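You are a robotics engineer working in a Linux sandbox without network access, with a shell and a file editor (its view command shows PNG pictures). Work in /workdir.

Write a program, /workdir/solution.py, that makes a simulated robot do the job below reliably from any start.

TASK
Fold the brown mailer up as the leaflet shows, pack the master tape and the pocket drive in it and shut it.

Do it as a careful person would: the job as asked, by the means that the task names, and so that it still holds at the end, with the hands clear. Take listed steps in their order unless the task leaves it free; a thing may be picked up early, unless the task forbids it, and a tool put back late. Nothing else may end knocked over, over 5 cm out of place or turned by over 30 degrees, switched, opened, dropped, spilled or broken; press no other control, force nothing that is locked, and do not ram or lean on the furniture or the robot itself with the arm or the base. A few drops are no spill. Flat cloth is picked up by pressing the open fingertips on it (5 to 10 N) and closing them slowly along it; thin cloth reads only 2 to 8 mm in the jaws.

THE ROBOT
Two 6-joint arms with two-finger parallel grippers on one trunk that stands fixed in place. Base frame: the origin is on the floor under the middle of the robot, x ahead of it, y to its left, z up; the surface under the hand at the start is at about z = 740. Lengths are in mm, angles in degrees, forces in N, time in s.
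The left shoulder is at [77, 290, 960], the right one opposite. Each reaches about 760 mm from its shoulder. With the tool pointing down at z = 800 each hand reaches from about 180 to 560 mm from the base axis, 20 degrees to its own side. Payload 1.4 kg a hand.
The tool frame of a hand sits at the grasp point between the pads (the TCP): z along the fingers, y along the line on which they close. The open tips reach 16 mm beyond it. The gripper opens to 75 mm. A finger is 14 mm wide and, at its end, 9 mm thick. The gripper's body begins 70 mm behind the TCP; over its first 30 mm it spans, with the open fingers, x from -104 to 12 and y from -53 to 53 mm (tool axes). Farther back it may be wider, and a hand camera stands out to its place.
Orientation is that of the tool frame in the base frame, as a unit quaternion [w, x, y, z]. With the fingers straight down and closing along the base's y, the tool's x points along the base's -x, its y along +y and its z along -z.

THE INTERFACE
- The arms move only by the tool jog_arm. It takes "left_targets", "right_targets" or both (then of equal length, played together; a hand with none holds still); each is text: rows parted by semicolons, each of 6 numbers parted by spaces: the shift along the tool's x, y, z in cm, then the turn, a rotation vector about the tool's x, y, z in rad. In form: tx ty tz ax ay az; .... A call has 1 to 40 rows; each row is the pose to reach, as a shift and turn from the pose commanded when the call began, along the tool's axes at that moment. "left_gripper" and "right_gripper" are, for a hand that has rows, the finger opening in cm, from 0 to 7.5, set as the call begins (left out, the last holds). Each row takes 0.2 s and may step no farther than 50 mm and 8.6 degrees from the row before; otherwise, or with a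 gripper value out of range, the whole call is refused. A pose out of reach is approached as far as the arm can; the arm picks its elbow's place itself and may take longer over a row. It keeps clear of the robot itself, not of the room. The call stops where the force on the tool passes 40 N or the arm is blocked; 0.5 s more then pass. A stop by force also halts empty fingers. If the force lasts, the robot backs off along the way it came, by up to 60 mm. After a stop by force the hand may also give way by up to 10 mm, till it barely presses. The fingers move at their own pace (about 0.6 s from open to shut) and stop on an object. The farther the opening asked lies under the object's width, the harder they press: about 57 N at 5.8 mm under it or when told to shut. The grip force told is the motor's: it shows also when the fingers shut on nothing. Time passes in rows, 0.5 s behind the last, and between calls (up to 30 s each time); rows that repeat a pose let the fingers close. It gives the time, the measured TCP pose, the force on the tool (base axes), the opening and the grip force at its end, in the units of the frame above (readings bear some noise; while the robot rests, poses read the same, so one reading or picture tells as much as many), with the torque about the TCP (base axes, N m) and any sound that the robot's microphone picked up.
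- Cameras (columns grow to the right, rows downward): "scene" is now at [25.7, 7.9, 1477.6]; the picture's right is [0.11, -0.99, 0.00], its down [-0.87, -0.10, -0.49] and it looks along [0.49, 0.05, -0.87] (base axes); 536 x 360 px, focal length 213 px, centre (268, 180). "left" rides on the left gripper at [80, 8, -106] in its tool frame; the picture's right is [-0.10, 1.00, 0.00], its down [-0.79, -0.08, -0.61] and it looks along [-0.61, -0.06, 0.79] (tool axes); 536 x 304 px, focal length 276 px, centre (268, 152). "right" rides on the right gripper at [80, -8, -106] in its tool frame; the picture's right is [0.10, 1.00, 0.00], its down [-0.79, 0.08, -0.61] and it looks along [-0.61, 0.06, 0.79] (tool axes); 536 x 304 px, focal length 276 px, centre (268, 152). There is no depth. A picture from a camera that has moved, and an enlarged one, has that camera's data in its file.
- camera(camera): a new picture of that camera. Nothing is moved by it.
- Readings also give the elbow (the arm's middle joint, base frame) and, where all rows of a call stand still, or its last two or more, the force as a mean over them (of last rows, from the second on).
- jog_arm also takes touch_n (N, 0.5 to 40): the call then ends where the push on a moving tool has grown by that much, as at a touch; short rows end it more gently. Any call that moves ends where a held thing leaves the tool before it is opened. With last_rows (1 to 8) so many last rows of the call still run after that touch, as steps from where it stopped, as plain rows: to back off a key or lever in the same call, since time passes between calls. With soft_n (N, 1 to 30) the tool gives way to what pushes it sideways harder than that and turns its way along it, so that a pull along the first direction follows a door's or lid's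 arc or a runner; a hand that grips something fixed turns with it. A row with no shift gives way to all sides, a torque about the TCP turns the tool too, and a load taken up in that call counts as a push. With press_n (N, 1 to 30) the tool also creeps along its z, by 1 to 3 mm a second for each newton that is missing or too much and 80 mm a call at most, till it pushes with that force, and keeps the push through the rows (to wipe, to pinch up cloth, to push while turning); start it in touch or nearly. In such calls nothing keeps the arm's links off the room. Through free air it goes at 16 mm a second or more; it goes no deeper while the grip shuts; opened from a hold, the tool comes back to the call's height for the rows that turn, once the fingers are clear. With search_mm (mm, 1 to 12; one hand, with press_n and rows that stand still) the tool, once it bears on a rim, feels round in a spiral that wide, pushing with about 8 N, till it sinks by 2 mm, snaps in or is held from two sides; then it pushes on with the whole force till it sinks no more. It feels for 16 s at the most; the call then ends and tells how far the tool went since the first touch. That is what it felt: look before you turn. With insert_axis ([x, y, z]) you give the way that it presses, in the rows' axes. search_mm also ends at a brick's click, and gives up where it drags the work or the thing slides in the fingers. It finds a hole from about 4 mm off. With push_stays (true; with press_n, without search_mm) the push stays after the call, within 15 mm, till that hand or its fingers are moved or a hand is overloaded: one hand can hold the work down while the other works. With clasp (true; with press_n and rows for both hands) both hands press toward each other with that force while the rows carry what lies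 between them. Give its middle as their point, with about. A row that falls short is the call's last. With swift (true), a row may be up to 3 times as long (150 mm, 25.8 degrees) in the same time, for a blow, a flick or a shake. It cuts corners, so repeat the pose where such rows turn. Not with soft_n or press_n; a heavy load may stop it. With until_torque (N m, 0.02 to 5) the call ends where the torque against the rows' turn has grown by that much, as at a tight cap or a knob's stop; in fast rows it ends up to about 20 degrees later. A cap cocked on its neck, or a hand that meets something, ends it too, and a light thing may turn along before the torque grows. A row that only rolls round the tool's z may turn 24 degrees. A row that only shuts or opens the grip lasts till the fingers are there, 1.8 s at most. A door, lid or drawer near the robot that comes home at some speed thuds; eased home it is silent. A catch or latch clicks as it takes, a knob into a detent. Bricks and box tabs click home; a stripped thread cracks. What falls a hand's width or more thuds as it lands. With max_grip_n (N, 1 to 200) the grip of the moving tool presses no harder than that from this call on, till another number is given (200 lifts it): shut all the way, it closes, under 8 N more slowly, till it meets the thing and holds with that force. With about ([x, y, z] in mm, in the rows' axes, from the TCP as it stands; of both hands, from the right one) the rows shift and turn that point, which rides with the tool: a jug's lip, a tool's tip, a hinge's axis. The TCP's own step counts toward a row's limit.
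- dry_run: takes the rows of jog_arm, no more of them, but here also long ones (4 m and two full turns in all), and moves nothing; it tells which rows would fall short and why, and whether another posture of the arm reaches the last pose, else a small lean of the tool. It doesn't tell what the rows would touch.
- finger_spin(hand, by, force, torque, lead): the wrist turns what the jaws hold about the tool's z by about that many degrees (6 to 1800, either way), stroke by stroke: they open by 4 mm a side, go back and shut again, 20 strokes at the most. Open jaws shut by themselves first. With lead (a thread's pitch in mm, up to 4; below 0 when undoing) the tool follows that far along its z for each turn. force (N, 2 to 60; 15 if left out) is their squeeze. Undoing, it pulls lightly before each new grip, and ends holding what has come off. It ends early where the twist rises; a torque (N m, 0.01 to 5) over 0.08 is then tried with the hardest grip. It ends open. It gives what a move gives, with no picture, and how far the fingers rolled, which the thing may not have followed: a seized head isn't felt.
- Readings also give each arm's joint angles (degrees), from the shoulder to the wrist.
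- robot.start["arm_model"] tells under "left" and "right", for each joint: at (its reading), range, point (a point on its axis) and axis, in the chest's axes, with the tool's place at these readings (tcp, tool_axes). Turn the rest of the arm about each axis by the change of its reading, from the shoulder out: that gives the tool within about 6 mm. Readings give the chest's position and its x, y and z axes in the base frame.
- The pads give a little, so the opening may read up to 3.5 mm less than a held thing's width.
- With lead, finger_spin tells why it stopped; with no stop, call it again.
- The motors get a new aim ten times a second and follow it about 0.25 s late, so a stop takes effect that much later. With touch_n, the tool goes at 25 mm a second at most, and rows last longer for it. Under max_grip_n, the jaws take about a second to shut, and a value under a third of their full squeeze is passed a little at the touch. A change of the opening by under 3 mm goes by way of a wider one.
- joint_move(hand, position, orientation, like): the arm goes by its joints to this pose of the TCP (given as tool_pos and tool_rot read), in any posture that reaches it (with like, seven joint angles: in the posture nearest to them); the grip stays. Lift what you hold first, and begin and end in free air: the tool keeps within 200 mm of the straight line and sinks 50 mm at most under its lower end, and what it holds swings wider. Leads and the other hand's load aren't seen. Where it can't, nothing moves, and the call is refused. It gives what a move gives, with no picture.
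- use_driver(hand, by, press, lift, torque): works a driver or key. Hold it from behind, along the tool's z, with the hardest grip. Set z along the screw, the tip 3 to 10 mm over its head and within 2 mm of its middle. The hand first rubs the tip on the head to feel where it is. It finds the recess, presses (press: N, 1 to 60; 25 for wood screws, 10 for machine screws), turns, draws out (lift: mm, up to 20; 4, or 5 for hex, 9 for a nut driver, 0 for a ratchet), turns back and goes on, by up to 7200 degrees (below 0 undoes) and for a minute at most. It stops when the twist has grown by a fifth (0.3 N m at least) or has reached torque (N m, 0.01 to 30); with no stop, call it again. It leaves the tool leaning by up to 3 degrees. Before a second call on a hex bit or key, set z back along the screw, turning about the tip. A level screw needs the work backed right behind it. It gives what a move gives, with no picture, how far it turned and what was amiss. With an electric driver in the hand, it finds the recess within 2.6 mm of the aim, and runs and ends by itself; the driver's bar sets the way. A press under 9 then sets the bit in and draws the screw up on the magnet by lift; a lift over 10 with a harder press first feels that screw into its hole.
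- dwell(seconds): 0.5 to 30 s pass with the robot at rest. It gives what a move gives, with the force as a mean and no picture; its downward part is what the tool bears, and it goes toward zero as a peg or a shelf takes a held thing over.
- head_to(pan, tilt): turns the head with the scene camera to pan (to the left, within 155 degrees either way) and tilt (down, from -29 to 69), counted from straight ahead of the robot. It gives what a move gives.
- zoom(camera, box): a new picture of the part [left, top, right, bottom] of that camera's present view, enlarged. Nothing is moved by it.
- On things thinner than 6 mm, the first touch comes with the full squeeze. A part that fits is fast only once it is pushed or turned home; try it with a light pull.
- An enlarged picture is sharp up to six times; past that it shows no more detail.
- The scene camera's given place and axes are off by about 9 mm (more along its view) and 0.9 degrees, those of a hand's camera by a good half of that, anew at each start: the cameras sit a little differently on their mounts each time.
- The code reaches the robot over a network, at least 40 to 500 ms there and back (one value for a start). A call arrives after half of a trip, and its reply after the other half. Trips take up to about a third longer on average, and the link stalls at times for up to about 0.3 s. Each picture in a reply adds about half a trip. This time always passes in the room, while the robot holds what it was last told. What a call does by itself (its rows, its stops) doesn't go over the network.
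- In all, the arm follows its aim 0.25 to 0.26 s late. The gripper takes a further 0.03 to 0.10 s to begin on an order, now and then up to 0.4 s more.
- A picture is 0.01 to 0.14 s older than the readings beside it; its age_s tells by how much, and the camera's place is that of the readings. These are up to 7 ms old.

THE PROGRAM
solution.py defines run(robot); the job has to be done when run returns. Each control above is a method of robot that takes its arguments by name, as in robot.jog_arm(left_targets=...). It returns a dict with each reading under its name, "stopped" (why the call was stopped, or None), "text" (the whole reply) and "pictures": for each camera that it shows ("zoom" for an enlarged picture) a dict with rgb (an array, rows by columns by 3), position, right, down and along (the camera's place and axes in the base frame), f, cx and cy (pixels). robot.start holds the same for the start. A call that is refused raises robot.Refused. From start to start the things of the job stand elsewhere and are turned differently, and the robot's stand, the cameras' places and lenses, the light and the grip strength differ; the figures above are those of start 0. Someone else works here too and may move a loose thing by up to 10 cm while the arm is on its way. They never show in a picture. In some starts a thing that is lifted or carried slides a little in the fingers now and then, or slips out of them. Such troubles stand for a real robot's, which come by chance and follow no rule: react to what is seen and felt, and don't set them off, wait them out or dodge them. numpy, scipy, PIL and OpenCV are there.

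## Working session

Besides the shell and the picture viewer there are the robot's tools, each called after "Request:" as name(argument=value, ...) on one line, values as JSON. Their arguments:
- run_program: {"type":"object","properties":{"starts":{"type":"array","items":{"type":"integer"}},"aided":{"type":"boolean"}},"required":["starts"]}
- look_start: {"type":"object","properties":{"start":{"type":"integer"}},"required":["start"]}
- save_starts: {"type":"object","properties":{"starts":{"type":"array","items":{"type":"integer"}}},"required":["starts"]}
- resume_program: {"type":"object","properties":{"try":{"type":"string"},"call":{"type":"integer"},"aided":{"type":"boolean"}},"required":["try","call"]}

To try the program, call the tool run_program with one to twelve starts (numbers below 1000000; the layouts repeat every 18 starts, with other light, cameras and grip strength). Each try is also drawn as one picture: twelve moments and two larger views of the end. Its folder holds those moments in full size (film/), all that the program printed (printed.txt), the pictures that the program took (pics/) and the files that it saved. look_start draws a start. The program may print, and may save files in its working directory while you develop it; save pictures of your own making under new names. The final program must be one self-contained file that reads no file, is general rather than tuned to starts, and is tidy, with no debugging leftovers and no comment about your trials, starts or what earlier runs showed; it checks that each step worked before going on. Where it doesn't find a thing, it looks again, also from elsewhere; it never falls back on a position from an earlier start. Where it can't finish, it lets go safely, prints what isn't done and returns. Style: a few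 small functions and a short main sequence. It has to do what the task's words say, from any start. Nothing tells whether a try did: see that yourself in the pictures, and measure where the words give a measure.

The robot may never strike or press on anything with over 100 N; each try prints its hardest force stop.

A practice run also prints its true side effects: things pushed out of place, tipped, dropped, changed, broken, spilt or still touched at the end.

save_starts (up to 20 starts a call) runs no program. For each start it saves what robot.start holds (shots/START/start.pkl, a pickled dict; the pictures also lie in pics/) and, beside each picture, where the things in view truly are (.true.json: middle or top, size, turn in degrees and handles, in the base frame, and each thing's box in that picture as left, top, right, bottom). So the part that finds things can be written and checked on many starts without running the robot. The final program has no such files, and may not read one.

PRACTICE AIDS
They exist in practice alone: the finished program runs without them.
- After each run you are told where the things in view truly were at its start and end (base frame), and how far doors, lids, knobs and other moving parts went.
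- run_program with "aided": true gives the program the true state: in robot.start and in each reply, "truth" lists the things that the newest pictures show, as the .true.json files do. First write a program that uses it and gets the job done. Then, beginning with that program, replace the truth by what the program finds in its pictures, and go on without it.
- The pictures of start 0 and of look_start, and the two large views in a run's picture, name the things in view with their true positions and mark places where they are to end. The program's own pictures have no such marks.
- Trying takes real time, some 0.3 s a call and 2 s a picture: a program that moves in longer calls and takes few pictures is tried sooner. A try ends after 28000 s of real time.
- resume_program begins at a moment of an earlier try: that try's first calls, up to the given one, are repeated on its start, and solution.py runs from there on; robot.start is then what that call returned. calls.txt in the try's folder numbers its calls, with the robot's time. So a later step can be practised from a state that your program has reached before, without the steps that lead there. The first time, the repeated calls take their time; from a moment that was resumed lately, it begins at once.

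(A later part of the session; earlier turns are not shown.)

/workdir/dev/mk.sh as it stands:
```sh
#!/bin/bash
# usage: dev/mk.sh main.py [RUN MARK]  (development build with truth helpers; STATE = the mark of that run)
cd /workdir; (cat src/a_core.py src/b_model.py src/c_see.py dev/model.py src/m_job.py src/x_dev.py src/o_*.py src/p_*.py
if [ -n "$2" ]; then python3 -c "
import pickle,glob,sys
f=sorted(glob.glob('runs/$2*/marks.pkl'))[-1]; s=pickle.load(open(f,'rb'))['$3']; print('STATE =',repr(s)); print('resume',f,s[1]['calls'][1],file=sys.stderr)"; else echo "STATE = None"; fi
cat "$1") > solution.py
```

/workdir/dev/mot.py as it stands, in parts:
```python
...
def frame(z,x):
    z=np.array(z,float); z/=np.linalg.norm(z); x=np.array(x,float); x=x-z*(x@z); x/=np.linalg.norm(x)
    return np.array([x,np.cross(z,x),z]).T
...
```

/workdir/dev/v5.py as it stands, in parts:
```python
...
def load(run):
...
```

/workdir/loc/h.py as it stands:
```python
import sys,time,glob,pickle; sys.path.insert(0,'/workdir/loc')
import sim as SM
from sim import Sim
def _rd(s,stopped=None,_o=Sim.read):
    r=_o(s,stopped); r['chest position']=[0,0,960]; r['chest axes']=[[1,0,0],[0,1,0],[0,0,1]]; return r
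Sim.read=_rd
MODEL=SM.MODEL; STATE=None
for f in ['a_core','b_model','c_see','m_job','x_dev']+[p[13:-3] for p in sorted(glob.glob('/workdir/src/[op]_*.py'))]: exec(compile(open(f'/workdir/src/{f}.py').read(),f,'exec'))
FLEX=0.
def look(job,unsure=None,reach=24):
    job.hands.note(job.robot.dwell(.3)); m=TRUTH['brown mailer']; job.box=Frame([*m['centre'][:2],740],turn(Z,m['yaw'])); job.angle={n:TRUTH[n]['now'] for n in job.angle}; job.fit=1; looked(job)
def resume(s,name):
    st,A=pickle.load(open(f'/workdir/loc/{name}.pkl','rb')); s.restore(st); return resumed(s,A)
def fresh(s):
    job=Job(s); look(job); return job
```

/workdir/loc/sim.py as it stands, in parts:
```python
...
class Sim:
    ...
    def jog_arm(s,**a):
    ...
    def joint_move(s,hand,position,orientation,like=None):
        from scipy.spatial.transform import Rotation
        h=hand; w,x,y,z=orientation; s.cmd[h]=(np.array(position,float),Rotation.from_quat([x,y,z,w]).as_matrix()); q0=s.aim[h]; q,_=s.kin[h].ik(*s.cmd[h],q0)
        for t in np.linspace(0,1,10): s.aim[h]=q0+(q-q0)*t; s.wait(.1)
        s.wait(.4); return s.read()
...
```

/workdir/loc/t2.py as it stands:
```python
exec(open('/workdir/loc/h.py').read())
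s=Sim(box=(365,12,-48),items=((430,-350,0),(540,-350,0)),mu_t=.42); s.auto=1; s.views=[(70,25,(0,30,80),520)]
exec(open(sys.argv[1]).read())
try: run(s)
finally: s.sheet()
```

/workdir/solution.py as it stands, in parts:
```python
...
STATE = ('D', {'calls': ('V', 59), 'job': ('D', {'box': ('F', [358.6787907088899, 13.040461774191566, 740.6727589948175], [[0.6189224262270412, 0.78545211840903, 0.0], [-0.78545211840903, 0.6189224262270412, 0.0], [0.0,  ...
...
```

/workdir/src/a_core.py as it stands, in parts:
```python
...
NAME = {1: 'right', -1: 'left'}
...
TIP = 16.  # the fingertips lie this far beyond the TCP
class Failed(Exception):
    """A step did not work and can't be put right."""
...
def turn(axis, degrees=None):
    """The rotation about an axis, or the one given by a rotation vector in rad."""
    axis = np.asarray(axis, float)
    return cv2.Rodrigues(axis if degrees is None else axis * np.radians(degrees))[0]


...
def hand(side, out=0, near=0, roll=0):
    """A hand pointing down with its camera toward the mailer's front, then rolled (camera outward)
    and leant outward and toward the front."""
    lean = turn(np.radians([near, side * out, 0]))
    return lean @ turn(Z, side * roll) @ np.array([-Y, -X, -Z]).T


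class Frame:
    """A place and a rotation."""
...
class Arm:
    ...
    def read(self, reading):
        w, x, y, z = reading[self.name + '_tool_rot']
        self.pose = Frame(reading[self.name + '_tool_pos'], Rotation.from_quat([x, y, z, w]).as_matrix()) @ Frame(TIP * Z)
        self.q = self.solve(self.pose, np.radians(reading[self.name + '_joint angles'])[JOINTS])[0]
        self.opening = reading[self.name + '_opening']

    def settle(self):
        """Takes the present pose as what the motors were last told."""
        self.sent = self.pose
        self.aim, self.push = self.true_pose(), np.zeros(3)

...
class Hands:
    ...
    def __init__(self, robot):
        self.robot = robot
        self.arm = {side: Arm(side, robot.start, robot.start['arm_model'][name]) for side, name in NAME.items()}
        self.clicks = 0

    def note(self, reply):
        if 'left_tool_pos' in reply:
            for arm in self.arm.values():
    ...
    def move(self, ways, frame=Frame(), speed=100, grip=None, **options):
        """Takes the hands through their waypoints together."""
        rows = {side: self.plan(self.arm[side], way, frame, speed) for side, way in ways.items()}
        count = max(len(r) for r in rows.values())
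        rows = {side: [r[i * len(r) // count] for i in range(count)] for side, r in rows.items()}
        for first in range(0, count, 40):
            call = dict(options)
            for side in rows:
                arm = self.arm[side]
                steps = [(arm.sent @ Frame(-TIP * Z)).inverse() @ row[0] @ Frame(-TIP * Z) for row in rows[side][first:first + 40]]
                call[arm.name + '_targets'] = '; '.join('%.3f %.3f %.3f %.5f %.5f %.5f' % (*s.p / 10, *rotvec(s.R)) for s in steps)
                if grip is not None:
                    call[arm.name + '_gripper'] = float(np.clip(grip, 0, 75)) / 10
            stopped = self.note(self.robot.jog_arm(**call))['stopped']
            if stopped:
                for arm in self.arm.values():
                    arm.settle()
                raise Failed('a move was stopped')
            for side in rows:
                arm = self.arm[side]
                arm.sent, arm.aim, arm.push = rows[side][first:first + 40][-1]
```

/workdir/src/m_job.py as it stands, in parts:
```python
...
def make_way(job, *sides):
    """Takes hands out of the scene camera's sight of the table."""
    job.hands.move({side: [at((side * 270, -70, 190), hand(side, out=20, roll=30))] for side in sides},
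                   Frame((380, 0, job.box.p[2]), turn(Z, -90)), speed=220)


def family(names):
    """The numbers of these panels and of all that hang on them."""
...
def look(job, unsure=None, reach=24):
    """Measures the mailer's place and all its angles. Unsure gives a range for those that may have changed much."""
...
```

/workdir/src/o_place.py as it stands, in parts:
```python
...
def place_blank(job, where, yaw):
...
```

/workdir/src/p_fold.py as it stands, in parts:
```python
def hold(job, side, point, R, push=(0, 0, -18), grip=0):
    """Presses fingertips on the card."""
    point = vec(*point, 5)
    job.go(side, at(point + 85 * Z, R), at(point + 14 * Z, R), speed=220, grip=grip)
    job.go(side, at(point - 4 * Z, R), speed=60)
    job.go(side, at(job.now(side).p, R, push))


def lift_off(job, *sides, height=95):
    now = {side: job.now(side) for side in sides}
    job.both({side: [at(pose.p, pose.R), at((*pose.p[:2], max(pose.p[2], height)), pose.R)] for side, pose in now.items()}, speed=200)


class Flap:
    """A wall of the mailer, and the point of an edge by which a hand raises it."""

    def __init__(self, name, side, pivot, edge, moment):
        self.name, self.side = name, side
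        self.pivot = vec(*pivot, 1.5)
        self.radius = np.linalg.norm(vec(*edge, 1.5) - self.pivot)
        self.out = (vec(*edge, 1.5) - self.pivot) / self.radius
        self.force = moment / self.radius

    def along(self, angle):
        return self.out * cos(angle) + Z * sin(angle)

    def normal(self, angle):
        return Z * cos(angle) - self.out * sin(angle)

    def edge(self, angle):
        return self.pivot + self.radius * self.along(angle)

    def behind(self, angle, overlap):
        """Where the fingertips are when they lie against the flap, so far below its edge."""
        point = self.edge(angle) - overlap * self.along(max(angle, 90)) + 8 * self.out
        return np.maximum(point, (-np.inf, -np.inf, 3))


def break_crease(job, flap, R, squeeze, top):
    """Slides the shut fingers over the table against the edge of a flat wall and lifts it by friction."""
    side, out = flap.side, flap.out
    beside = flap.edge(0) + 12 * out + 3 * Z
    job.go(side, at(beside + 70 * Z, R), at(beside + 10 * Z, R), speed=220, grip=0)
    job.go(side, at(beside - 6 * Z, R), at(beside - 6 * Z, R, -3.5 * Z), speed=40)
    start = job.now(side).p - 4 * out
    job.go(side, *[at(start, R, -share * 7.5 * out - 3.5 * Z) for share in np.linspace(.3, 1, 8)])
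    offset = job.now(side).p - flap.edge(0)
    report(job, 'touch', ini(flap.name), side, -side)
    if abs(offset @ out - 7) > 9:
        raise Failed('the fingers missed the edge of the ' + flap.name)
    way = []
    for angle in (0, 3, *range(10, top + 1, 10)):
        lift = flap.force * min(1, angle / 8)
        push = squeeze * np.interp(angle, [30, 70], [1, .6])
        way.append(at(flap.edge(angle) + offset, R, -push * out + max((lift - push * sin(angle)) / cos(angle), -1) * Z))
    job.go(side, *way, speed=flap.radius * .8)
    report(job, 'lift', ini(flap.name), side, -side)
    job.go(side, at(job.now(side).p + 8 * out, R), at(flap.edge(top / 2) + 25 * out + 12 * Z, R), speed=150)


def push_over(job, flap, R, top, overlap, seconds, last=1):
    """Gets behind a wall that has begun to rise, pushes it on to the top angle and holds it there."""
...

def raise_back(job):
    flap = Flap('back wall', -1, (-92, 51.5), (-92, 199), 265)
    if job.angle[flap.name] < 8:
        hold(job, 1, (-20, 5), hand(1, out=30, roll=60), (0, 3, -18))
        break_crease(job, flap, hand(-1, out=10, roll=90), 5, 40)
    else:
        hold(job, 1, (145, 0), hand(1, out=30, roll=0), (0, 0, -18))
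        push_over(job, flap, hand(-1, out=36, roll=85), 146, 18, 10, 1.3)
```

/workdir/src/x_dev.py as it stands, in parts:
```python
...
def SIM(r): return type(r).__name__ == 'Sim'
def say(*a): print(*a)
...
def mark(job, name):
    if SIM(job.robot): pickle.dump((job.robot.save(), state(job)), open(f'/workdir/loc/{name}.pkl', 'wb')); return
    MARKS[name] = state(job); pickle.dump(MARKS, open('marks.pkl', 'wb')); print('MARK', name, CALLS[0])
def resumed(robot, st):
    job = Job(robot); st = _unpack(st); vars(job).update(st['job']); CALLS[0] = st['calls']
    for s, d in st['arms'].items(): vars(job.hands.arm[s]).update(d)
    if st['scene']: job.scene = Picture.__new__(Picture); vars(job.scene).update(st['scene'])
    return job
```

```bash
cd /workdir; cat loc/sim.py loc/guard.py
```

```text
"""My own rough MuJoCo stand-in for the robot and the mailer (design aid only)."""
import numpy as np, mujoco, cv2, os, sys
from scipy.spatial import ConvexHull
_d=os.path.dirname(os.path.abspath(__file__))
exec(open(_d+'/../dev/kin.py').read()); exec(open(_d+'/../dev/model.py').read())
def S(v,k=1e-3): return ' '.join('%.6g'%(x*k) for x in np.ravel(v))
def mir(P,sx=1,sy=1): return [(x*sx,y*sy) for x,y in P]
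def rect(x0,x1,y0,y1): return [(x0,y0),(x1,y0),(x1,y1),(x0,y1)]
EAR=[(80,55),(123,55),(127,59),(127,94),(102,109),(80,110.4)]
WING=[(72,115),(79,116),(90,120.5),(99,126.5),(107,134),(116,145),(124,157),(124,187.5),(72,205.5)]
TUCK=[(67.5,212.3),(67.5,251),(65.5,259),(60,265),(52,267)]
PAN={'floor':(None,(0,0),None,0,[rect(-74,74,-51.5,51.5)]+[mir(r,s) for s in(1,-1) for r in(rect(74,83.3,11,51.5),rect(74,83.3,-51.5,-11),rect(78.8,83.3,-11,11))]),
 'front wall':('floor',(0,-51.5),(-1,0,0),160,[rect(-80,80,-102,-51.5),[(-80,-102),(-6,-102),(-11,-112.3),(-80,-112.3)],[(80,-102),(6,-102),(11,-112.3),(80,-112.3)]]),
 'back wall':('floor',(0,51.5),(1,0,0),160,[rect(-80,80,51.5,112.3)]),
 'lid':('back wall',(0,112.3),(1,0,0),144,[rect(-72,72,112.3,212.3)]),
 'tuck flap':('lid',(0,212.3),(1,0,0),135,[TUCK+mir(TUCK,-1)])}
for n,s in(('right',1),('left',-1)):
    ax=(0,-s,0)
    PAN[n+' front ear']=('front wall',(80*s,0),ax,55,[mir(EAR,s,-1)])
    PAN[n+' back ear']=('back wall',(80*s,0),ax,55,[mir(EAR,s)])
    PAN[n+' lid wing']=('lid',(72*s,0),ax,90,[mir(WING,s)])
    PAN[n+' outer wall']=('floor',(83.3*s,0),ax,103,[mir([(83.3,-51.5),(89,-53),(144.3,-53),(144.3,53),(89,53),(83.3,51.5)],s)])
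    PAN[n+' wall top']=(n+' outer wall',(144.3*s,0),ax,98,[mir(rect(144.3,151.1,-49,49),s)])
    PAN[n+' inner wall']=(n+' wall top',(151.1*s,0),ax,98,[mir([(151.1,-49),(209.5,-45.5),(209.5,45.5),(151.1,49)],s)])
def boxv(x0,x1,y0,y1,z0,z1): return np.array([(x,y,z) for x in(x0,x1) for y in(y0,y1) for z in(z0,z1)],float)
def cylv(a,b,r,n=10):
    a=np.array(a,float);b=np.array(b,float);d=(b-a)/np.linalg.norm(b-a);u=np.cross(d,[.3,.5,.8]);u/=np.linalg.norm(u);v=np.cross(d,u)
    return np.array([e+r*(np.cos(t)*u+np.sin(t)*v) for e in(a,b) for t in np.arange(n)*2*np.pi/n])
def finger(s,tt=8.):
    lay=lambda z,x0,x1,t,y0=0,c=0:[(x0,s*y0,z),(x1,s*y0,z),(x0+c,s*t,z),(x1-c*.3,s*t,z)]
    return [np.array(lay(16,-7,7,tt)+lay(-4,-24,7,9.5,0,4)),np.array(lay(-4,-24,6.5,9.5,.3,4)+lay(-42,-66,8,18,2,6)+lay(-62,-70,9,22,3,6)),np.array(lay(-42,-66,-40,18,2)+lay(-54,-100,-40,18,3)+lay(-70,-100,9,22,3))]
def handv(side):
    return [np.r_[boxv(-104,12,-22,22,-100,-70),boxv(-80,-8,-53,53,-100,-74)],cylv((-44,0,-100),(-44,0,-195),30),boxv(70,100,8*side-13,8*side+13,-130,-102),boxv(0,75,8*side-5,8*side+5,-125,-115)]
from guard import gdist
class Refused(Exception): pass
class Sim:
    Refused=Refused
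    def __init__(s,box=(340,0,-90),seed=0,err=0.,mu_t=.5,mu_c=.4,mu_f=1.,items=((330,-300,0),(440,-300,0)),tt=8.,tab=1.5,kscale=1.):
        s.rng=rng=np.random.default_rng(seed); s.kin={h:Kin(MODEL[h]) for h in('left','right')}; s.meshes={}; s.tabF=tab
        def G(name,V,cls,rgb,extra=''):
            s.meshes[name]=np.array(V,float); return f'<geom name="{name}" type="mesh" mesh="{name}" class="{cls}" rgba="{S(rgb,1)} 1" {extra}/>'
        def panel(n):
            par,piv,ax,L,polys=PAN[n]
            g=''.join(G(f'{n}#{i}',[(x,y,z) for x,y in P for z in(-1.5,1.5)],'card',(.85,.65,.4)) for i,P in enumerate(polys))
            j='<freejoint name="floor"/>' if par is None else f'<joint name="{n}" pos="{S([*piv,0])}" axis="{S(ax,1)}" range="-3.0 3.05" armature="2e-5" damping="{.006*L/160}" frictionloss="{.002*L/160}" stiffness="1"/>'
            pos=f'pos="{S([box[0],box[1],741.55])}" euler="0 0 {np.radians(box[2])}"' if par is None else ''
            return f'<body name="{n}" {pos}>{j}{g}'+''.join(panel(c) for c in PAN if PAN[c][0]==n)+'</body>'
        arms='';act='';eq=''
        for h,k in s.kin.items():
            side=1 if h=='left' else -1; T=lambda V:np.array(V)@k.R0.T+k.tcp; x=''
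            for i,(m,c) in enumerate(zip((.3,1.4,1.,.47,.4,.5),(k.pt[1],(k.pt[1]+k.pt[2])/2,(k.pt[2]+k.pt[3])/2,k.pt[3],k.pt[5],T([-44,0,-90])))):
                x+=f'<body name="{h}{i}" gravcomp="1"><inertial pos="{S(c)}" mass="{m}" diaginertia="{S([m*.002]*3,1)}"/><joint name="{h}{i}" pos="{S(k.pt[i])}" axis="{S(k.ax[i],1)}" ref="{k.at[i]}" range="{S(k.rng[i]+[-.03,.03],1)}" armature="{.032 if i<3 else .002}" frictionloss="{.6 if i<3 else .08}" damping="{5 if i<3 else 1}" solimpfriction=".999 .999 .001"/>'
                act+=f'<position name="{h}{i}" joint="{h}{i}" kp="{KP[i]}"/>'
                if i==2: x+=G(f'{h} forearm',cylv(k.pt[2],k.pt[3],32),h,(.9,.9,.9))
                if i==3: x+=G(f'{h} j4',cylv(k.pt[3]-k.ax[3]*55,k.pt[3]+k.ax[3]*55,28),h,(.3,.3,.3))+G(f'{h} j5',cylv(k.pt[4],k.pt[4]-k.ax[4]*55*np.sign(k.ax[4]@(k.pt[5]-k.pt[4])),30),h,(.3,.3,.3))
            x+=''.join(G(f'{h} '+nm,T(V),h,(.35,.35,.4)) for nm,V in zip(('body','motor','camera','stalk'),handv(side)))
            for f in(1,-1):
                x+=f'<body name="{h} f{f}" gravcomp="1"><inertial pos="{S(k.tcp)}" mass=".05" diaginertia="1e-4 1e-4 1e-4"/><joint name="{h} f{f}" type="slide" axis="{S(k.R0[:,1]*f,1)}" range="0 .0375" armature="1" damping="100" solreflimit=".004 1" solimplimit=".99 .999 .001"/>'+''.join(G(f'{h} finger{f}#{i}',T(V),h,(.3,.4,.6) if h=='left' else (.6,.35,.35),f'priority="1" friction="{mu_f} .003 .0001"') for i,V in enumerate(finger(f,tt)))+'</body>'
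            act+=f'<position name="{h} g" joint="{h} f1" kp="40000" forcerange="-114 114"/>'; eq+=f'<joint joint1="{h} f1" joint2="{h} f-1" solref=".004 1" solimp=".99 .999 .001"/>'
            arms+=x+'</body>'*6
        its=''.join(f'<body name="{n}" pos="{S([p[0],p[1],740.1+d[2]/2])}" euler="0 0 {np.radians(p[2])}"><freejoint name="{n}"/>'+G(n,boxv(*np.ravel([(-a/2,a/2) for a in d])),'item',c,f'mass="{m}"')+'</body>' for (n,d,c,m),p in zip((('master tape',(80,58,17),(.9,.3,.3),.05),('pocket drive',(88,46,16),(.2,.3,.9),.07)),items))
        card=panel('floor')
        xml=f'''<mujoco><compiler angle="radian"/><option timestep=".002" integrator="implicitfast" cone="elliptic" impratio="10" noslip_iterations="0"><flag multiccd="enable"/></option>
<default><geom solref=".004 1" solimp=".99 .999 .0005"/><default class="card"><geom density="170" friction="{mu_c}" contype="1" conaffinity="15"/></default><default class="item"><geom friction=".4" contype="1" conaffinity="15"/></default>
<default class="left"><geom contype="2" conaffinity="13" friction=".6"/></default><default class="right"><geom contype="4" conaffinity="11" friction=".6"/></default></default>
<asset>{"".join(f'<mesh name="{n}" vertex="{S(V)}"/>' for n,V in s.meshes.items())}</asset>
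<worldbody><geom name="table" type="plane" size="2 2 .1" pos="0 0 .74" friction="{mu_t}" contype="8" conaffinity="7"/>{card}{its}{arms}</worldbody><equality>{eq}</equality><actuator>{act}</actuator></mujoco>'''
        s.m=m=mujoco.MjModel.from_xml_string(xml); s.d=d=mujoco.MjData(m)
        s.H=[n for n in PAN if n!='floor']; s.hj=np.array([m.joint(n).id for n in s.H]); s.hq=m.jnt_qposadr[s.hj]; s.hv=m.jnt_dofadr[s.hj]
        s.L=np.array([PAN[n][3] for n in s.H])/160.*kscale; s.mx=np.zeros(len(s.H)); s.rest=np.zeros(len(s.H)); s.latched={'left':False,'right':False}
        s.aq={h:np.array([m.joint(f'{h}{i}').qposadr[0] for i in range(6)]) for h in s.kin}; s.ac={h:np.array([m.actuator(f'{h}{i}').id for i in range(6)]) for h in s.kin}
        s.off={h:np.radians(rng.normal(size=6)*[.3,.3,.3,1.5,1.5,1.5])*err for h in s.kin}
        s.aim={};s.cmd={};s.grip={h:75. for h in s.kin};s.g=dict(s.grip);s.gmax={h:57. for h in s.kin}
        for h,k in s.kin.items():
            s.cmd[h]=(np.array([300,200 if h=='left' else -200,960.]),np.diag([-1,1,-1.])); q,_=k.ik(*s.cmd[h],np.radians([30,10,90,75,90,30])); s.aim[h]=q
            d.qpos[s.aq[h]]=q+s.off[h]; d.ctrl[s.ac[h]]=q+s.off[h]
            for f in(1,-1): d.joint(f'{h} f{f}').qpos=.0375
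        s.faces={}; s.film=[]; s.filmdt=None; s.nextfilm=0; s.sound=[]; s.hits={}; s.views=None; s.maxF=0
        s.wait(.1); s.start=s.read(); s.start['arm_model']=MODEL
    def creases(s):
        a=s.d.qpos[s.hq]; s.mx=np.maximum(s.mx,np.abs(a))
        w=np.radians(np.minimum(np.maximum(np.degrees(s.mx),16),16.8+.32*np.degrees(s.mx)))
        s.rest=np.clip(s.rest,a-w,a+w)
        s.rest+=(a-s.rest)*.008*.011*(np.abs(a-s.rest)>.5*w)
        Mp=np.interp(np.degrees(s.mx),[0,30,90,140],[.25,.25,.19,.235]); k=np.minimum(1.7,Mp/np.maximum(np.minimum(s.mx,w),1e-3))
        s.m.jnt_stiffness[s.hj]=k*s.L; s.m.qpos_spring[s.hq]=s.rest
    def tabs(s):
        d=s.d; fl=d.body('floor'); R=fl.xmat.reshape(3,3); d.qfrc_applied[:]=0
        for n,sg in(('left',-1),('right',1)):
            b=d.body(n+' inner wall'); P=b.xpos+b.xmat.reshape(3,3)@[.2115*sg,0,0]; p=R.T@(P-fl.xpos)*1000; x=p[0]*sg; F=0
            if p[2]<3 and 60<x<85:
                if x>75.5 and not s.latched[n]: s.latched[n]=True; s.sound.append('click')
                if s.latched[n]: F=np.clip((76.4-x)*3,-15,15)
                elif x>66: F=-s.tabF
            else: s.latched[n]=False
            if F:
                for bb,sn in((b,1),(fl,-1)): mujoco.mj_applyFT(s.m,d,R[:,0]*sg*F*sn,np.zeros(3),P,bb.id,d.qfrc_applied)
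    def wait(s,t):
        m,d=s.m,s.d
        for _ in range(int(round(t/.008))):
            for h in s.kin:
                d.ctrl[s.ac[h]]+=(s.aim[h]+s.off[h]-d.ctrl[s.ac[h]])*.008/.13
                s.g[h]+=np.clip(s.grip[h]-s.g[h],-1,1); a=m.actuator(h+' g'); d.ctrl[a.id]=(s.g[h] if s.g[h]>.1 else -6)/2000; a.forcerange=[-2*s.gmax[h],2*s.gmax[h]]
            s.creases(); s.tabs(); mujoco.mj_step(m,d,4)
            if s.filmdt and d.time>=s.nextfilm: s.nextfilm=d.time+s.filmdt; s.snap()
        s.note_hits()
    def contacts(s,minF=.15,skip=True):
        out={}; f=np.zeros(6)
        for i in range(s.d.ncon):
            c=s.d.contact[i]; a,b=sorted(s.m.geom(g).name for g in c.geom); mujoco.mj_contactForce(s.m,s.d,i,f)
            if skip and 'table' in(a,b) and not any(w in a+b for w in('finger','camera','body')): continue
            sh=lambda n:n if 'finger' in n else n.split('#')[0]
            out[sh(a),sh(b)]=out.get((sh(a),sh(b)),0)+f[0]
        return {k:round(v,1) for k,v in out.items() if v>minF}
    def note_hits(s):
        for (a,b),v in s.contacts(.3).items():
            if any(w in a+'|'+b for w in('camera','stalk','body','motor',' j4',' j5','forearm')) or ('finger' in a and 'finger' in b): s.hits[a,b]=max(s.hits.get((a,b),0),v)
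    def opening(s,h): return float(s.d.joint(h+' f1').qpos[0]+s.d.joint(h+' f-1').qpos[0])*1000
    def true_tool(s,h): return s.kin[h].fk(s.d.qpos[s.aq[h]])
    def box(s): b=s.d.body('floor'); return b.xpos*1000,b.xmat.reshape(3,3).copy()
    def angles(s): return dict(zip(s.H,np.degrees(s.d.qpos[s.hq])))
    def truth(s):
        T=[]
        for n,b in(('brown mailer','floor'),('master tape',)*2,('pocket drive',)*2):
            b=s.d.body(b);R=b.xmat.reshape(3,3); T.append(dict(name=n,centre=(b.xpos*1000).round(1).tolist(),yaw=round(float(np.degrees(np.arctan2(R[1,0],R[0,0]))),1),tilt=round(float(np.degrees(np.arccos(min(1,R[2,2])))))))
        return T+[dict(name='brown mailer '+n,now=round(float(a),1)) for n,a in s.angles().items()]
    def F(s,h):
        k=s.kin[h]; q=s.d.qpos[s.aq[h]]; w=np.array([1,1,1,6,6,6.])
        return -np.linalg.lstsq(jac(k,q,np.zeros(3)).T*w[:,None],KP*(s.d.ctrl[s.ac[h]]-q)*w,rcond=None)[0]
    def read(s,stopped=None):
        r=dict(time_s=s.d.time,stopped=stopped,text='sound: '+' '.join(s.sound) if s.sound else '',truth=s.truth(),pictures={}); s.sound=[]
        for h,k in s.kin.items():
            q=s.d.qpos[s.aq[h]]-s.off[h]; p,R=k.fk(q)
            r.update({h+'_tool_pos':p.tolist(),h+'_tool_rot':R2q(R),h+'_contact_force':s.F(h).round(1).tolist(),h+'_opening':round(s.opening(h),1),h+'_grasp_force':abs(float(s.d.actuator(h+' g').force[0]))/2,h+'_joint angles':np.degrees(np.insert(q,2,0)).tolist()})
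        return r
    def jog_arm(s,**a):
        s.wait(.12); rows={}
        for h in s.kin:
            if h+'_targets' in a:
                v=np.array([[float(x) for x in r.split()] for r in a[h+'_targets'].split(';')]); p0,R0=s.cmd[h]
                rows[h]=[(p0+R0@r[:3]*10,R0@rv(r[3:])) for r in v]; assert len(v)<=40
                for (p,R),(p2,R2) in zip([s.cmd[h]]+rows[h],rows[h]):
                    if np.linalg.norm(p2-p)>50.01 or np.linalg.norm(log(R.T@R2))>.1502: raise Refused('step')
                if h+'_gripper' in a: s.grip[h]=a[h+'_gripper']*10
                if 'max_grip_n' in a: s.gmax[h]=min(57,a['max_grip_n'])
        for i in range(max(map(len,rows.values()))):
            p0=dict(s.cmd)
            for t in(.5,1):
                for h,v in rows.items():
                    (pa,Ra),(pb,Rb)=p0[h],v[i]; s.cmd[h]=(pa+(pb-pa)*t,Ra@rv(log(Ra.T@Rb)*t)); s.aim[h],_=s.kin[h].ik(*s.cmd[h],s.aim[h])
                s.wait(.1)
                if t==1:
                    g=gdist(s.kin,s.aim['left'],s.aim['right']); s.guard=min(getattr(s,'guard',(99,'')),g)
                for h in rows:
                    f=np.linalg.norm(s.F(h)); s.maxF=max(s.maxF,f)
                    if f>45:
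                        for g in rows: s.aim[g]=s.d.qpos[s.aq[g]]-s.off[g]; s.cmd[g]=s.kin[g].fk(s.aim[g])
                        s.wait(.5); return s.read('force')
        s.wait(.5); return s.read()
    def dwell(s,seconds):
        s.wait(min(seconds,1))
        for _ in range(int(max(0,seconds-1)/.008)): s.creases()
        return s.read()
    def joint_move(s,hand,position,orientation,like=None):
        from scipy.spatial.transform import Rotation
        h=hand; w,x,y,z=orientation; s.cmd[h]=(np.array(position,float),Rotation.from_quat([x,y,z,w]).as_matrix()); q0=s.aim[h]; q,_=s.kin[h].ik(*s.cmd[h],q0)
        for t in np.linspace(0,1,10): s.aim[h]=q0+(q-q0)*t; s.wait(.1)
        s.wait(.4); return s.read()
    def camera(s,camera): r=s.read(); r['pictures'][camera]=None; return r
    def zoom(s,camera,box): r=s.read(); r['pictures']['zoom']=None; return r
    def save(s):
        import copy
        return copy.deepcopy((s.d.qpos,s.d.qvel,s.d.ctrl,s.d.time,s.mx,s.rest,s.aim,s.cmd,s.grip,s.g,s.gmax,s.latched))
    def restore(s,st):
        import copy
        qp,qv,ct,s.d.time,s.mx,s.rest,s.aim,s.cmd,s.grip,s.g,s.gmax,s.latched=copy.deepcopy(st); s.d.qpos[:]=qp;s.d.qvel[:]=qv;s.d.ctrl[:]=ct; s.wait(.02); s.start=s.read(); s.start['arm_model']=MODEL
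    def preset(s,**mx):
        """name=(max angle reached[, present angle]); names by initials"""
        for i,n in enumerate(s.H):
            v=mx.get(''.join(w[0] for w in n.split()))
            if v is None: continue
            v=np.ravel(v); s.mx[i]=np.radians(v[0]); s.rest[i]=np.radians(max(0,.68*v[0]-16.8)); s.d.qpos[s.hq[i]]=np.radians(v[1]) if len(v)>1 else s.rest[i]
        s.wait(.2); s.start=s.read(); s.start['arm_model']=MODEL
    def render(s,az,el,at=(0,0,50),span=380,W=400,Hh=300):
        """az 0: seen from the box's front"""
        o,B=s.box(); yaw=np.arctan2(B[1,0],B[0,0]); B=rot((0,0,1),yaw); a,e=np.radians([az,el])
        f=B@[-np.sin(a)*np.cos(e),np.cos(a)*np.cos(e),-np.sin(e)]; r=B@[np.cos(a),np.sin(a),0]; dn=np.cross(f,r); c=o+B@at; k=W/span
        im=np.full((Hh,W,3),(200,215,205),np.uint8); zb=np.full((Hh,W),1e9,'f'); ids=np.zeros((Hh,W),np.int32); n=0; light=np.array([-.3,.45,.85])
        for name,V in s.meshes.items():
            if name not in s.faces:
                h=ConvexHull(V); F={}
                for sx,eq in zip(h.simplices,h.equations): F.setdefault(tuple(eq.round(2)),set()).update(sx)
                s.faces[name]=[(np.array(e[:3]),np.array(list(ix))) for e,ix in F.items()]
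            g=s.m.geom(name); b=s.d.body(int(g.bodyid[0])); R=b.xmat.reshape(3,3); P=V@R.T+b.xpos*1000-c; U=np.c_[P@r*k+W/2,P@dn*k+Hh/2]; D=P@f
            for fi,(nr,ix) in enumerate(s.faces[name]):
                nw=R@nr; n+=1
                if nw@f>-.02: continue
                u=U[ix]; x0,y0=np.maximum(np.floor(u.min(0)).astype(int),0); x1,y1=np.minimum(np.ceil(u.max(0)).astype(int)+1,[W,Hh])
                if x1<=x0 or y1<=y0: continue
                mk=np.zeros((y1-y0,x1-x0),np.uint8); cv2.fillConvexPoly(mk,cv2.convexHull(((u-[x0,y0])*16).astype(np.int32)),1,8,4)
                yy,xx=np.mgrid[y0:y1,x0:x1]; z=np.clip(D[ix[0]]-((xx-u[0,0])*(nw@r)+(yy-u[0,1])*(nw@dn))/k/(nw@f),D[ix].min(),D[ix].max())
                w=(mk>0)&(z<zb[y0:y1,x0:x1]); zb[y0:y1,x0:x1][w]=z[w]; ids[y0:y1,x0:x1][w]=b.id
                col=g.rgba[2::-1]*(.62+.38*(nw@light))*255
                if name.split('#')[0] in PAN and nr[2]<-.5: col=col*[.8,.8,.9]
                im[y0:y1,x0:x1][w]=np.clip(col,0,255)
        ed=np.zeros((Hh,W),bool); ed[1:]|=ids[1:]!=ids[:-1]; ed[:,1:]|=ids[:,1:]!=ids[:,:-1]; im[ed]=im[ed]//2
        cv2.putText(im,'%.1f'%s.d.time,(2,12),0,.4,(0,0,0)); return im
    def snap(s,tag=''):
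        ims=[s.render(*v) for v in (s.views or [(25,35)])]; cv2.putText(ims[0],str(tag),(45,12),0,.45,(0,0,160)); s.film+=ims
    def sheet(s,cols=4,path=None):
        F=s.film+[s.film[0]*0]*(-len(s.film)%cols); cv2.imwrite(path or _d+'/../pics/s.png',np.vstack([np.hstack(F[i:i+cols]) for i in range(0,len(F),cols)])); s.film=[]
"""Model of the robot's self-collision guard (commanded poses)."""
import numpy as np
_n=1500; _i=np.arange(_n)+.5; _z=1-2*_i/_n; _a=np.pi*(1+5**.5)*_i
DIRS=np.c_[np.sqrt(1-_z*_z)*np.cos(_a),np.sqrt(1-_z*_z)*np.sin(_a),_z].astype('f')
GP={'px': 33.0, 'py': 55.0, 'pz': 87.0, 'cx': 63.0, 'cy': 27.0, 'mr': 26.0, 'j5r': 39.0, 'j5l': 49.0, 'j4r': 23.0, 'j4l': 42.0, 'j4a': 74.0, 'j4b': 63.0, 'br': 37.0, 'fo': -7.0, 'fr': 36.0, 'cam': 14.0, 'cz': 90.0, 'm': -4.0}
def gparts(k,q,side,P=GP,op=0):
    from sim import boxv,cylv,rot
    R=np.eye(3);t=np.zeros(3);L=[]
    for pt,ax,a in zip(k.pt,k.ax,q-k.at):
        r=rot(ax,a); t=t+R@(pt-r@pt); R=R@r; L.append((R,t))
    W=lambda i,V:np.array(V)@L[i][0].T+L[i][1]; T=lambda V:W(5,np.array(V,float)@k.R0.T+k.tcp); o=op/2
    return {'carr':T(boxv(-44-P['cx'],-44+P['cx'],-P['cy']-o,P['cy']+o,-95,-P['cz'])),'plate':T(boxv(-44-P['px'],-44+P['px'],-P['py'],P['py'],-100,-P['pz'])),
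     'motor':T(cylv((-44,0,-100),(-44,0,-195),P['mr'])),'cam':T(boxv(85-P['cam'],85+P['cam'],8*side-P['cam'],8*side+P['cam'],-116-P['cam'],-116+P['cam'])),'stalk':T(boxv(0,75,8*side-5,8*side+5,-125,-115)),
     'fore':W(2,cylv(k.pt[2]+np.cross(k.ax[2],(k.pt[3]-k.pt[2])/252)*P['fo'],k.pt[3],P['fr'])),'j4':W(3,cylv(k.pt[3]-k.ax[3]*P['j4a'],k.pt[3]+k.ax[3]*P['j4b'],P['j4r'])),
     'j5':W(3,np.r_[cylv(k.pt[4],k.pt[4]-k.ax[4]*P['j5l']*np.sign(k.ax[4]@(k.pt[5]-k.pt[4])),P['j5r']),cylv(k.pt[3]-k.ax[3]*P['j4l'],k.pt[3]+k.ax[3]*P['j4l'],P['br'])])}
def gdist(kin,ql,qr,P=GP,ops=(0,0)):
    A=gparts(kin['left'],ql,1,P,ops[0]);B=gparts(kin['right'],qr,-1,P,ops[1])
    a=np.array([(v.astype('f')@DIRS.T).min(0) for v in A.values()]);b=np.array([(v.astype('f')@DIRS.T).max(0) for v in B.values()])
    D=(a[:,None]-b[None]).max(2); i,j=np.unravel_index(D.argmin(),D.shape)
    return float(D[i,j])-P['m'],list(A)[i]+'/'+list(B)[j]
```

```bash
cd /workdir; grep -h "TEXT" runs/02[6-9]*/printed.txt runs/03*/printed.txt | cut -c1-330 | sort -u -k2 | head -12; grep -n "joint_move" -r dev/m*.py | head -5; cat dev/m3.py; cat dev/m4.py | head -30; python3 - <<'E'
import pickle,glob
for f in sorted(glob.glob('runs/*/marks.pkl')):
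    print(f,{k:v[1]['calls'][1] for k,v in pickle.load(open(f,'rb')).items()})
E
```

```text
  TEXT#62 right hand out of reach, approached as far as the arm can: row 1 (row 1: the arm would meet the other arm; short by 3.0 mm and 0.0 degrees)
  TEXT#63 right hand out of reach, approached as far as the arm can: row 1 (row 1: the arm would meet the other arm; short by 8.0 mm and 1.0 degrees)
def run(robot):
    job = Job(robot)
    job.hands.note(robot.head_to(pan=0, tilt=62))
    make_way(job, 1, -1)
    look_for_blank(job)
    print(learn_errors(job))
    look(job); mark(job, 'cal')
    for s, R, d in ((1, hand(1, out=0), -X), (-1, hand(-1, out=32, roll=70), Y), (1, hand(1, out=32, roll=20), X)):
        p = vec(0, 20, 3)
        job.go(s, at(p + 60 * Z, R), at(p + 15 * Z, R), grip=0, speed=200)
        job.go(s, at(p - 4 * Z, R), speed=40); report(job, 'touch', '', s)
        p = job.now(s).p
        for k in range(6):
            job.go(s, at(p + d * 7 * k, R, -10 * Z + d * min(k, 2) * 2), speed=40); report(job, 'drag', '', s)
        job.go(s, at(job.now(s).p, R), at(job.now(s).p + 80 * Z, R))
        make_way(job, s)
        look(job, reach=48)
    mark(job, 'end')
def run(robot):
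    job = resumed(robot, STATE) if STATE else fresh(robot)
    place_blank(job, (390, 40), -45)
    hold(job, -1, (0, 22), hand(-1, near=-35, roll=90)); report(job, 'hold', '', -1)
    mark(job, 'held')
    flap = Flap('front wall', 1, hand(1, near=0, roll=-90), (26, -51.5), (26, -112.3), 4.2, 10)
    offset = catch_edge(job, flap); hshot(job, 1)
    for a in (3, 8, 15, 25, 35, 45, 55, 65):
        job.go(1, at(flap.edge(a) + offset, flap.R, flap.lift * min(1, a / 6) * flap.normal(a) - flap.squeeze * flap.along(a)), speed=50)
        report(job, 'lift%d' % a, 'fw', 1, -1)
        if a in (8, 25, 45): hshot(job, 1)
runs/022_start12/marks.pkl {'cal': 29}
runs/022_start17/marks.pkl {'cal': 29}
runs/022_start3/marks.pkl {'cal': 29}
runs/023_start12/marks.pkl {'cal': 29, 'end': 62}
runs/024_start12/marks.pkl {'held': 50}
runs/027_start12/marks.pkl {'one': 62}
runs/028_start12/marks.pkl {'one': 59, 'two': 68}
runs/029_start12/marks.pkl {'one': 59, 'two': 68}
```

```bash
cd /workdir; python3 - <<'E'
import re
p='src/a_core.py'; s=open(p).read()
s=s.replace("""        self.clicks = 0

    def note""","""        self.clicks = 0
        self.lost = True  # whether the motors' aim may differ from what they were last told

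    def note""")
s=s.replace("""            stopped = self.note(self.robot.jog_arm(**call))['stopped']
            if stopped:
                for arm in self.arm.values():
                    arm.settle()
                raise Failed('a move was stopped')
""","""            reply = self.note(self.robot.jog_arm(**call))
            if reply['stopped'] or 'as far as the arm can' in reply['text']:
                self.lost = True
                for arm in self.arm.values():
                    arm.settle()
                raise Failed('a move was cut short')
""")
s+='''
    def recover(self):
        """Tells both arms anew where to be, in the base frame. They must be in free air."""
        for arm in self.arm.values() if self.lost else ():
            tcp = arm.sent @ Frame(-TIP * Z)
            x, y, z, w = Rotation.from_matrix(tcp.R).as_quat().tolist()
            like = np.insert(np.degrees(arm.q), 2, 0).tolist()
            self.note(self.robot.joint_move(hand=arm.name, position=tcp.p.tolist(), orientation=[w, x, y, z], like=like))
        self.lost = False
'''
open(p,'w').write(s)
p='src/m_job.py'; s=open(p).read()
s=s.replace("""turn(Z, -90)), speed=220)

""","""turn(Z, -90)), speed=220)
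    job.hands.recover()

""")
open(p,'w').write(s)
p='src/p_fold.py'; s=open(p).read()
s=s.replace("roll=90), 5, 40)","roll=90), 5, 55)")
s=s.replace("for angle in (0, 3, *range(10, top + 1, 10)):","for angle in (0, 3, *np.linspace(10, top, 5)):")
s=s.replace('''class Flap:''','''def attempt(job, step, unsure, done, tries=6):
    """Repeats a step till the picture shows that it has worked."""
    for _ in range(tries):
        if done():
            return
        try:
            step(job)
        except Failed as trouble:
            say('FAILED', trouble)
        lift_off(job, *NAME)
        make_way(job, *NAME)
        look(job, unsure)
    if not done():
        raise Failed('the %s did not fold' % ' and the '.join(unsure))


class Flap:''')
open(p,'w').write(s)
E
cat > dev/m9.py <<'E'
def run(robot):
    job = resumed(robot, STATE) if STATE else fresh(robot)
    if not SIM(robot): place_blank(job, (390, 40), -45)
    attempt(job, raise_front, {'front wall': (0, 100)}, lambda: job.angle['front wall'] > 77, 4); mark(job, 'front')
    attempt(job, raise_back, {'back wall': (0, 100)}, lambda: job.angle['back wall'] > 77, 4); mark(job, 'back')
E
time python3 loc/t2.py dev/m9.py
```

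```text
look      #1 fit 1.00 box [365.  12. 740.] -48.0 err [0. 0.] 0.0 tilt 0 
touch     #7 t=12 box [365  12 742] -48/0 fw=-0 R [  29.  -120.5    0.1] F [-0.   7.2 -3.2] op -0.0 L [ 0.  25.5  7.5] F [ -0.1  -4.  -17.8] op -0.0
lift      #8 t=14 box [366  12 742] -48/0 fw=8 R [ 37.5 -45.8  60.2] F [-0.6  0.1 -0.1] op -0.0 L [ 0.2 25.8  7.5] F [ -0.  -4. -18.] op -0.0
look      #14 fit 1.00 box [365.5  12.1 740. ] -47.7 err [0. 0.] 0.0 tilt 0 fw=8(8)
touch     #20 t=36 box [365  12 742] -48/0 fw=8 R [  28.7 -120.6    0.1] F [ 0.   7.2 -3.3] op -0.0 L [ 0.1 25.4  7.5] F [ -0.1  -3.9 -17.8] op -0.0 GUARD 24 j4/j5
lift      #21 t=38 box [366  12 742] -48/0 fw=64 R [ 28.8 -87.2  47.5] F [0.6 4.3 0.7] op -0.0 L [ 0.1 25.3  7.5] F [ -0.1  -3.9 -17.8] op -0.0
look      #25 fit 1.00 box [365.5  12.  740. ] -47.6 err [0. 0.] 0.0 tilt 0 fw=27(27)
over      #31 t=58 box [366  12 742] -48/0 fw=138 l=-0 llw=0 R [ 27.4 -20.2  36.8] F [-0.4  5.3 -8.6] op -0.0 L [-10.5  65.4   7.5] F [ -0.1  -3.  -14.9] op -0.0 LIMIT {'left': (3, [24.0, 67.0, 41.0, 88.0, 58.0, -28.0])}
rest      #32 t=60 box [366  13 742] -48/0 fw=81 l=0 llw=0 R [ 24.6 -89.4  75.7] F [ 0.5 -1.4  3.5] op -0.0 L [-10.1  66.3   7.5] F [ -0.   -3.1 -15. ] op -0.0
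look      #35 fit 1.00 box [366.2  12.8 740. ] -47.5 err [0. 0.] 0.0 tilt 0 fw=81(81)
touch     #41 t=76 box [366  13 742] -48/0 bw=0 L [-93.1 208.6   1.3] F [-0.  -7.4 -3.5] op -0.0 R [-15.6   6.7   7.9] F [ -0.1   2.8 -17.8] op -0.0 LIMIT {'left': (14, [24.0, 67.0, 38.0, 88.0, 59.0, -28.0])}
lift      #42 t=78 box [366  13 742] -48/0 bw=18 L [-96.7 131.7 119.2] F [-0.1 -1.3 -0.4] op -0.0 R [-15.4   7.3   7.9] F [ -0.1   2.9 -17.8] op -0.0
look      #46 fit 1.00 box [368.1  14.4 740. ] -47.5 err [0. 0.] 0.0 tilt 15 fw=81(81) bw=15(15)
over      #52 t=98 box [359  13 742] -48/0 bw=137 l=16 llw=4 L [-92.8 -47.3  76.3] F [ 2.9 -1.2 -6.3] op -0.0 R [149.4  -0.    6.9] F [ -0.5  -0.5 -18.1] op -0.0 LIMIT {'right': (41, [18.0, 80.0, 31.0, 81.0, 63.0, -27.0])}
rest      #53 t=101 box [359  13 742] -48/0 bw=82 l=2 llw=-0 L [-92.1 126.7 152.1] F [-1.6 -0.3  2.8] op -0.0 R [149.4  -0.3   6.9] F [ -0.6  -0.5 -18.1] op -0.0
look      #56 fit 1.00 box [359.3  12.7 740. ] -48.3 err [0. 0.] 0.0 tilt 0 fw=81(81) bw=83(83)
real	0m48.372s
user	0m48.153s
sys	0m0.184s
```

```bash
cd /workdir; python3 - <<'E'
p='src/p_fold.py'; s=open(p).read()
i=s.index('def raise_back')
s=s[:i]+'''def raise_back(job):
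    """The half-raised lid outweighs the floor and tips it, so its angle is measured with the floor held down."""
    flap = Flap('back wall', -1, (-92, 51.5), (-92, 199), 265)
    if job.angle[flap.name] < 35:
        hold(job, 1, (-20, 5), hand(1, out=30, roll=60), (0, 3, -18))
        look(job, {flap.name: (0, 40)})
        if job.angle[flap.name] < 6:
            break_crease(job, flap, hand(-1, out=10, roll=90), 5, 55)
            make_way(job, -1)
            look(job, {flap.name: (0, 40)})
        lift_off(job, 1)
    if job.angle[flap.name] >= 6:
        hold(job, 1, (140, 0), hand(1, out=25, roll=0), (0, 0, -18))
        push_over(job, flap, hand(-1, out=36, roll=85), 146, 18, 8, 1.3)
'''
open(p,'w').write(s)
E
dev/mk.sh dev/m9.py 023 cal
```

```text
resume runs/023_start12/marks.pkl 29
```

Request:
resume_program(try="023_start12", call=29, aided=true)

```text
start 12: the program ran to its end; ended at 276 s after 93 calls; force stops 0; side effects: none; picture: runs/032_start12/film.png
truly, at the start (base frame, mm): brown mailer middle [378.0, 2.0, 741.0], turned -80.0 degrees; master tape middle [363.0, -278.0, 748.0], turned -73.0 degrees; brown mailer inside top [382.0, 3.0, 743.0], turned -80.0 degrees; pocket drive middle [552.0, -222.0, 748.0], turned 9.0 degrees; brown mailer left outer wall middle [358.0, 114.0, 741.0], turned to -0.0 degrees (shut 90.0, open 0.0); brown mailer left front ear middle [280.0, 89.0, 741.0], turned to -0.0 degrees (shut 90.0, open 0.0); brown mailer left wall top middle [352.0, 148.0, 741.0], turned to -0.0 degrees (shut 90.0, open 0.0); brown mailer left inner wall middle [346.0, 180.0, 741.0], turned to -0.0 degrees (shut 90.0, open 0.0); brown mailer front wall middle [298.0, -12.0, 741.0], turned to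 0.0 degrees (shut 90.0, open 0.0); brown mailer left back ear middle [439.0, 117.0, 741.0], turned to 0.0 degrees (shut 90.0, open 0.0); brown mailer back wall middle [459.0, 17.0, 741.0], turned to -0.0 degrees (shut 90.0, open 0.0); brown mailer right inner wall middle [410.0, -176.0, 741.0], turned to -0.0 degrees (shut 90.0, open 0.0); brown mailer right front ear middle [317.0, -113.0, 741.0], turned to -0.0 degrees (shut 90.0, open 0.0); brown mailer right wall top middle [404.0, -143.0, 741.0], turned to -0.0 degrees (shut 90.0, open 0.0); brown mailer right outer wall middle [398.0, -110.0, 741.0], turned to -0.0 degrees (shut 90.0, open 0.0); brown mailer left lid wing middle [521.0, 124.0, 741.0], turned to 0.0 degrees (shut 90.0, open 0.0)
truly, at the end (base frame, mm): brown mailer middle [364.0, 11.0, 742.0], turned -51.0 degrees; master tape middle [363.0, -278.0, 748.0], turned -73.0 degrees; brown mailer inside top [367.0, 13.0, 743.0], turned -51.0 degrees; pocket drive middle [552.0, -222.0, 748.0], turned 9.0 degrees; brown mailer left lid wing middle [358.0, 125.0, 851.0], turned to 13.6 degrees (shut 90.0, open 0.0); brown mailer left back ear middle [345.0, 127.0, 770.0], turned to -1.1 degrees (shut 90.0, open 0.0); brown mailer tuck flap middle [430.0, 64.0, 926.0], turned to 0.2 degrees (shut 90.0, open 0.0); brown mailer left inner wall middle [251.0, 152.0, 742.0], turned to -0.0 degrees (shut 90.0, open 0.0); green synth lead middle [378.0, 412.0, 743.0]; brown mailer right front ear middle [384.0, -104.0, 770.0], turned to -1.0 degrees (shut 90.0, open 0.0); brown mailer left wall top middle [272.0, 126.0, 742.0], turned to 0.0 degrees (shut 90.0, open 0.0); brown mailer lid middle [420.0, 56.0, 851.0], turned to 1.3 degrees (shut 90.0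, open 0.0); brown mailer left outer wall middle [293.0, 100.0, 742.0], turned to 0.0 degrees (shut 90.0, open 0.0); green plug middle [473.0, 391.0, 746.0], turned -90.0 degrees; brown mailer left front ear middle [256.0, 56.0, 770.0], turned to -1.0 degrees (shut 90.0, open 0.0); brown mailer right inner wall middle [477.0, -131.0, 742.0], turned to 0.1 degrees (shut 90.0, open 0.0)
truly, parts that move: brown mailer left outer wall turns from 90 (shut) to 0 (open) degrees: -0 at the start, -0 to 0.1 on the way, 0 at the end; brown mailer left front ear turns from 90 (shut) to 0 (open) degrees: -0 at the start, -5.8 to -0 on the way, -1 at the end; brown mailer left wall top turns from 90 (shut) to 0 (open) degrees: -0 at the start, -0 to -0 on the way, 0 at the end; brown mailer left inner wall turns from 90 (shut) to 0 (open) degrees: -0 at the start, -0 to -0 on the way, -0 at the end; brown mailer front wall turns from 90 (shut) to 0 (open) degrees: 0 at the start, 0 to 138.9 on the way, 81.4 at the end; brown mailer left back ear turns from 90 (shut) to 0 (open) degrees: 0 at the start, -3.1 to 0.4 on the way, -1.1 at the end; brown mailer back wall turns from 90 (shut) to 0 (open) degrees: -0 at the start, -0 to 78.8 on the way, 78.8 at the end; brown mailer right inner wall turns from 90 (shut) to 0 (open) degrees: -0 at the start, -0 to 0.1 on the way, 0.1 at the end
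, 64.0, 45.0, 88.0, 59.0, -30.0])}
rest      #67 t=151 box [365  11 741] -52/0 fw=82 l=0 llw=0 R [ 24.8 -85.3  78.7] F [ 0.4 -0.8  1.9] op 0.3 L [-6.6 61.7  3. ] F [  0.7  -2.2 -14.1] op 0.0
look      #70 fit 0.81 box [358.1  11.8 740.7] -51.3 err [-5.9  0.8] 0.7 tilt 0 fw=81(82?)
MARK front 70
look      #74 fit 0.70 box [358.2  11.8 740.7] -51.3 err [-5.8  0.8] 0.7 tilt 0 fw=81(82)
touch     #77 t=173 box [364  11 741] -52/0 bw=0 L [-90.8 204.9  -1.4] F [-0.4 -6.9 -3.5] op 0.0 R [-19.2   4.3   5.9] F [ -0.1   2.5 -18. ] op 0.3 LIMIT {'left': (4, [26.0, 64.0, 44.0, 88.0, 59.0, -30.0])}
lift      #78 t=176 box [364  11 741] -52/0 bw=0 L [-98.6 119.8 112.9] F [-0.1 -0.1  1. ] op 0.0 R [-19.2   4.4   5.9] F [ -0.1   2.5 -18. ] op 0.3
look      #81 fit 0.71 box [358.3  11.9 740.7] -51.3 err [-5.7  0.9] 0.7 tilt 0 fw=81(82)
look      #85 fit 0.83 box [358.4  11.9 740.7] -51.3 err [-5.6  0.9] 0.7 tilt 0 fw=81(82?)
look      #89 fit 0.73 box [358.2  11.9 740.7] -51.3 err [-5.8  0.9] 0.7 tilt 0 fw=81(82)
touch     #92 t=204 box [364  11 741] -52/0 bw=0 L [-91.5 204.2  -1.5] F [-0.4 -6.8 -3.6] op 0.0 R [-17.4   7.9   5.8] F [ -0.1   2.4 -17.9] op 0.3
lift      #93 t=207 box [364  11 741] -52/0 bw=6 L [-99.9 121.1 113.7] F [ 0.2 -0.7  0.6] op 0.0 R [-17.3   8.    5.7] F [ -0.1   2.4 -17.9] op 0.3
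look      #96 fit 0.74 box [358.4  12.  740.7] -51.3 err [-5.6  1. ] 0.7 tilt 0 fw=81(82) bw=5(6)
look      #100 fit 0.81 box [359.8  12.2 740.7] -51.1 err [-5.2  1.2] 0.9 tilt 5 fw=88(82?)
look      #104 fit 0.75 box [358.3  12.  740.7] -51.3 err [-5.7  1. ] 0.7 tilt 0 fw=81(81) bw=5(6)
touch     #107 t=235 box [364  11 741] -52/0 bw=5 L [-92.2 203.2  -1.4] F [-0.4 -6.6 -3.7] op 0.0 R [-16.7   6.6   6. ] F [ -0.4   2.7 -18.1] op 0.3
lift      #108 t=238 box [364  11 741] -51/0 bw=49 L [-94.2 133.6 116.4] F [-0.1 -2.7  0. ] op 0.0 R [-16.7   6.6   6. ] F [ -0.4   2.7 -18.1] op 0.3
look      #111 fit 0.71 box [358.6  12.3 740.7] -51.4 err [-5.4  1.3] -0.4 tilt 0 fw=81(81) bw=14(14)
over      #118 t=268 box [364  11 742] -51/0 bw=14? l=10 llw=25 L [-92.4 -49.4  74.4] F [ 1.2 -1.  -3.1] op 0.0 R [139.5   0.7   3.9] F [ -0.2  -0.2 -17.8] op 0.3 LIMIT {'right': (1, [19.0, 69.0, 32.0, 88.0, 66.0, -21.0])}
rest      #119 t=270 box [364  11 742] -51/0 bw=79 l=1 llw=14 L [-92.2 127.  153.5] F [-1.2 -0.2  1.7] op 0.0 R [139.5   0.7   3.9] F [ -0.2  -0.2 -17.8] op 0.3
look      #122 fit 0.54 box [358.7  12.3 740.7] -51.1 err [-5.3  1.3] -0.1 tilt 0 fw=80(81?) bw=80(79?)
MARK back 122
```

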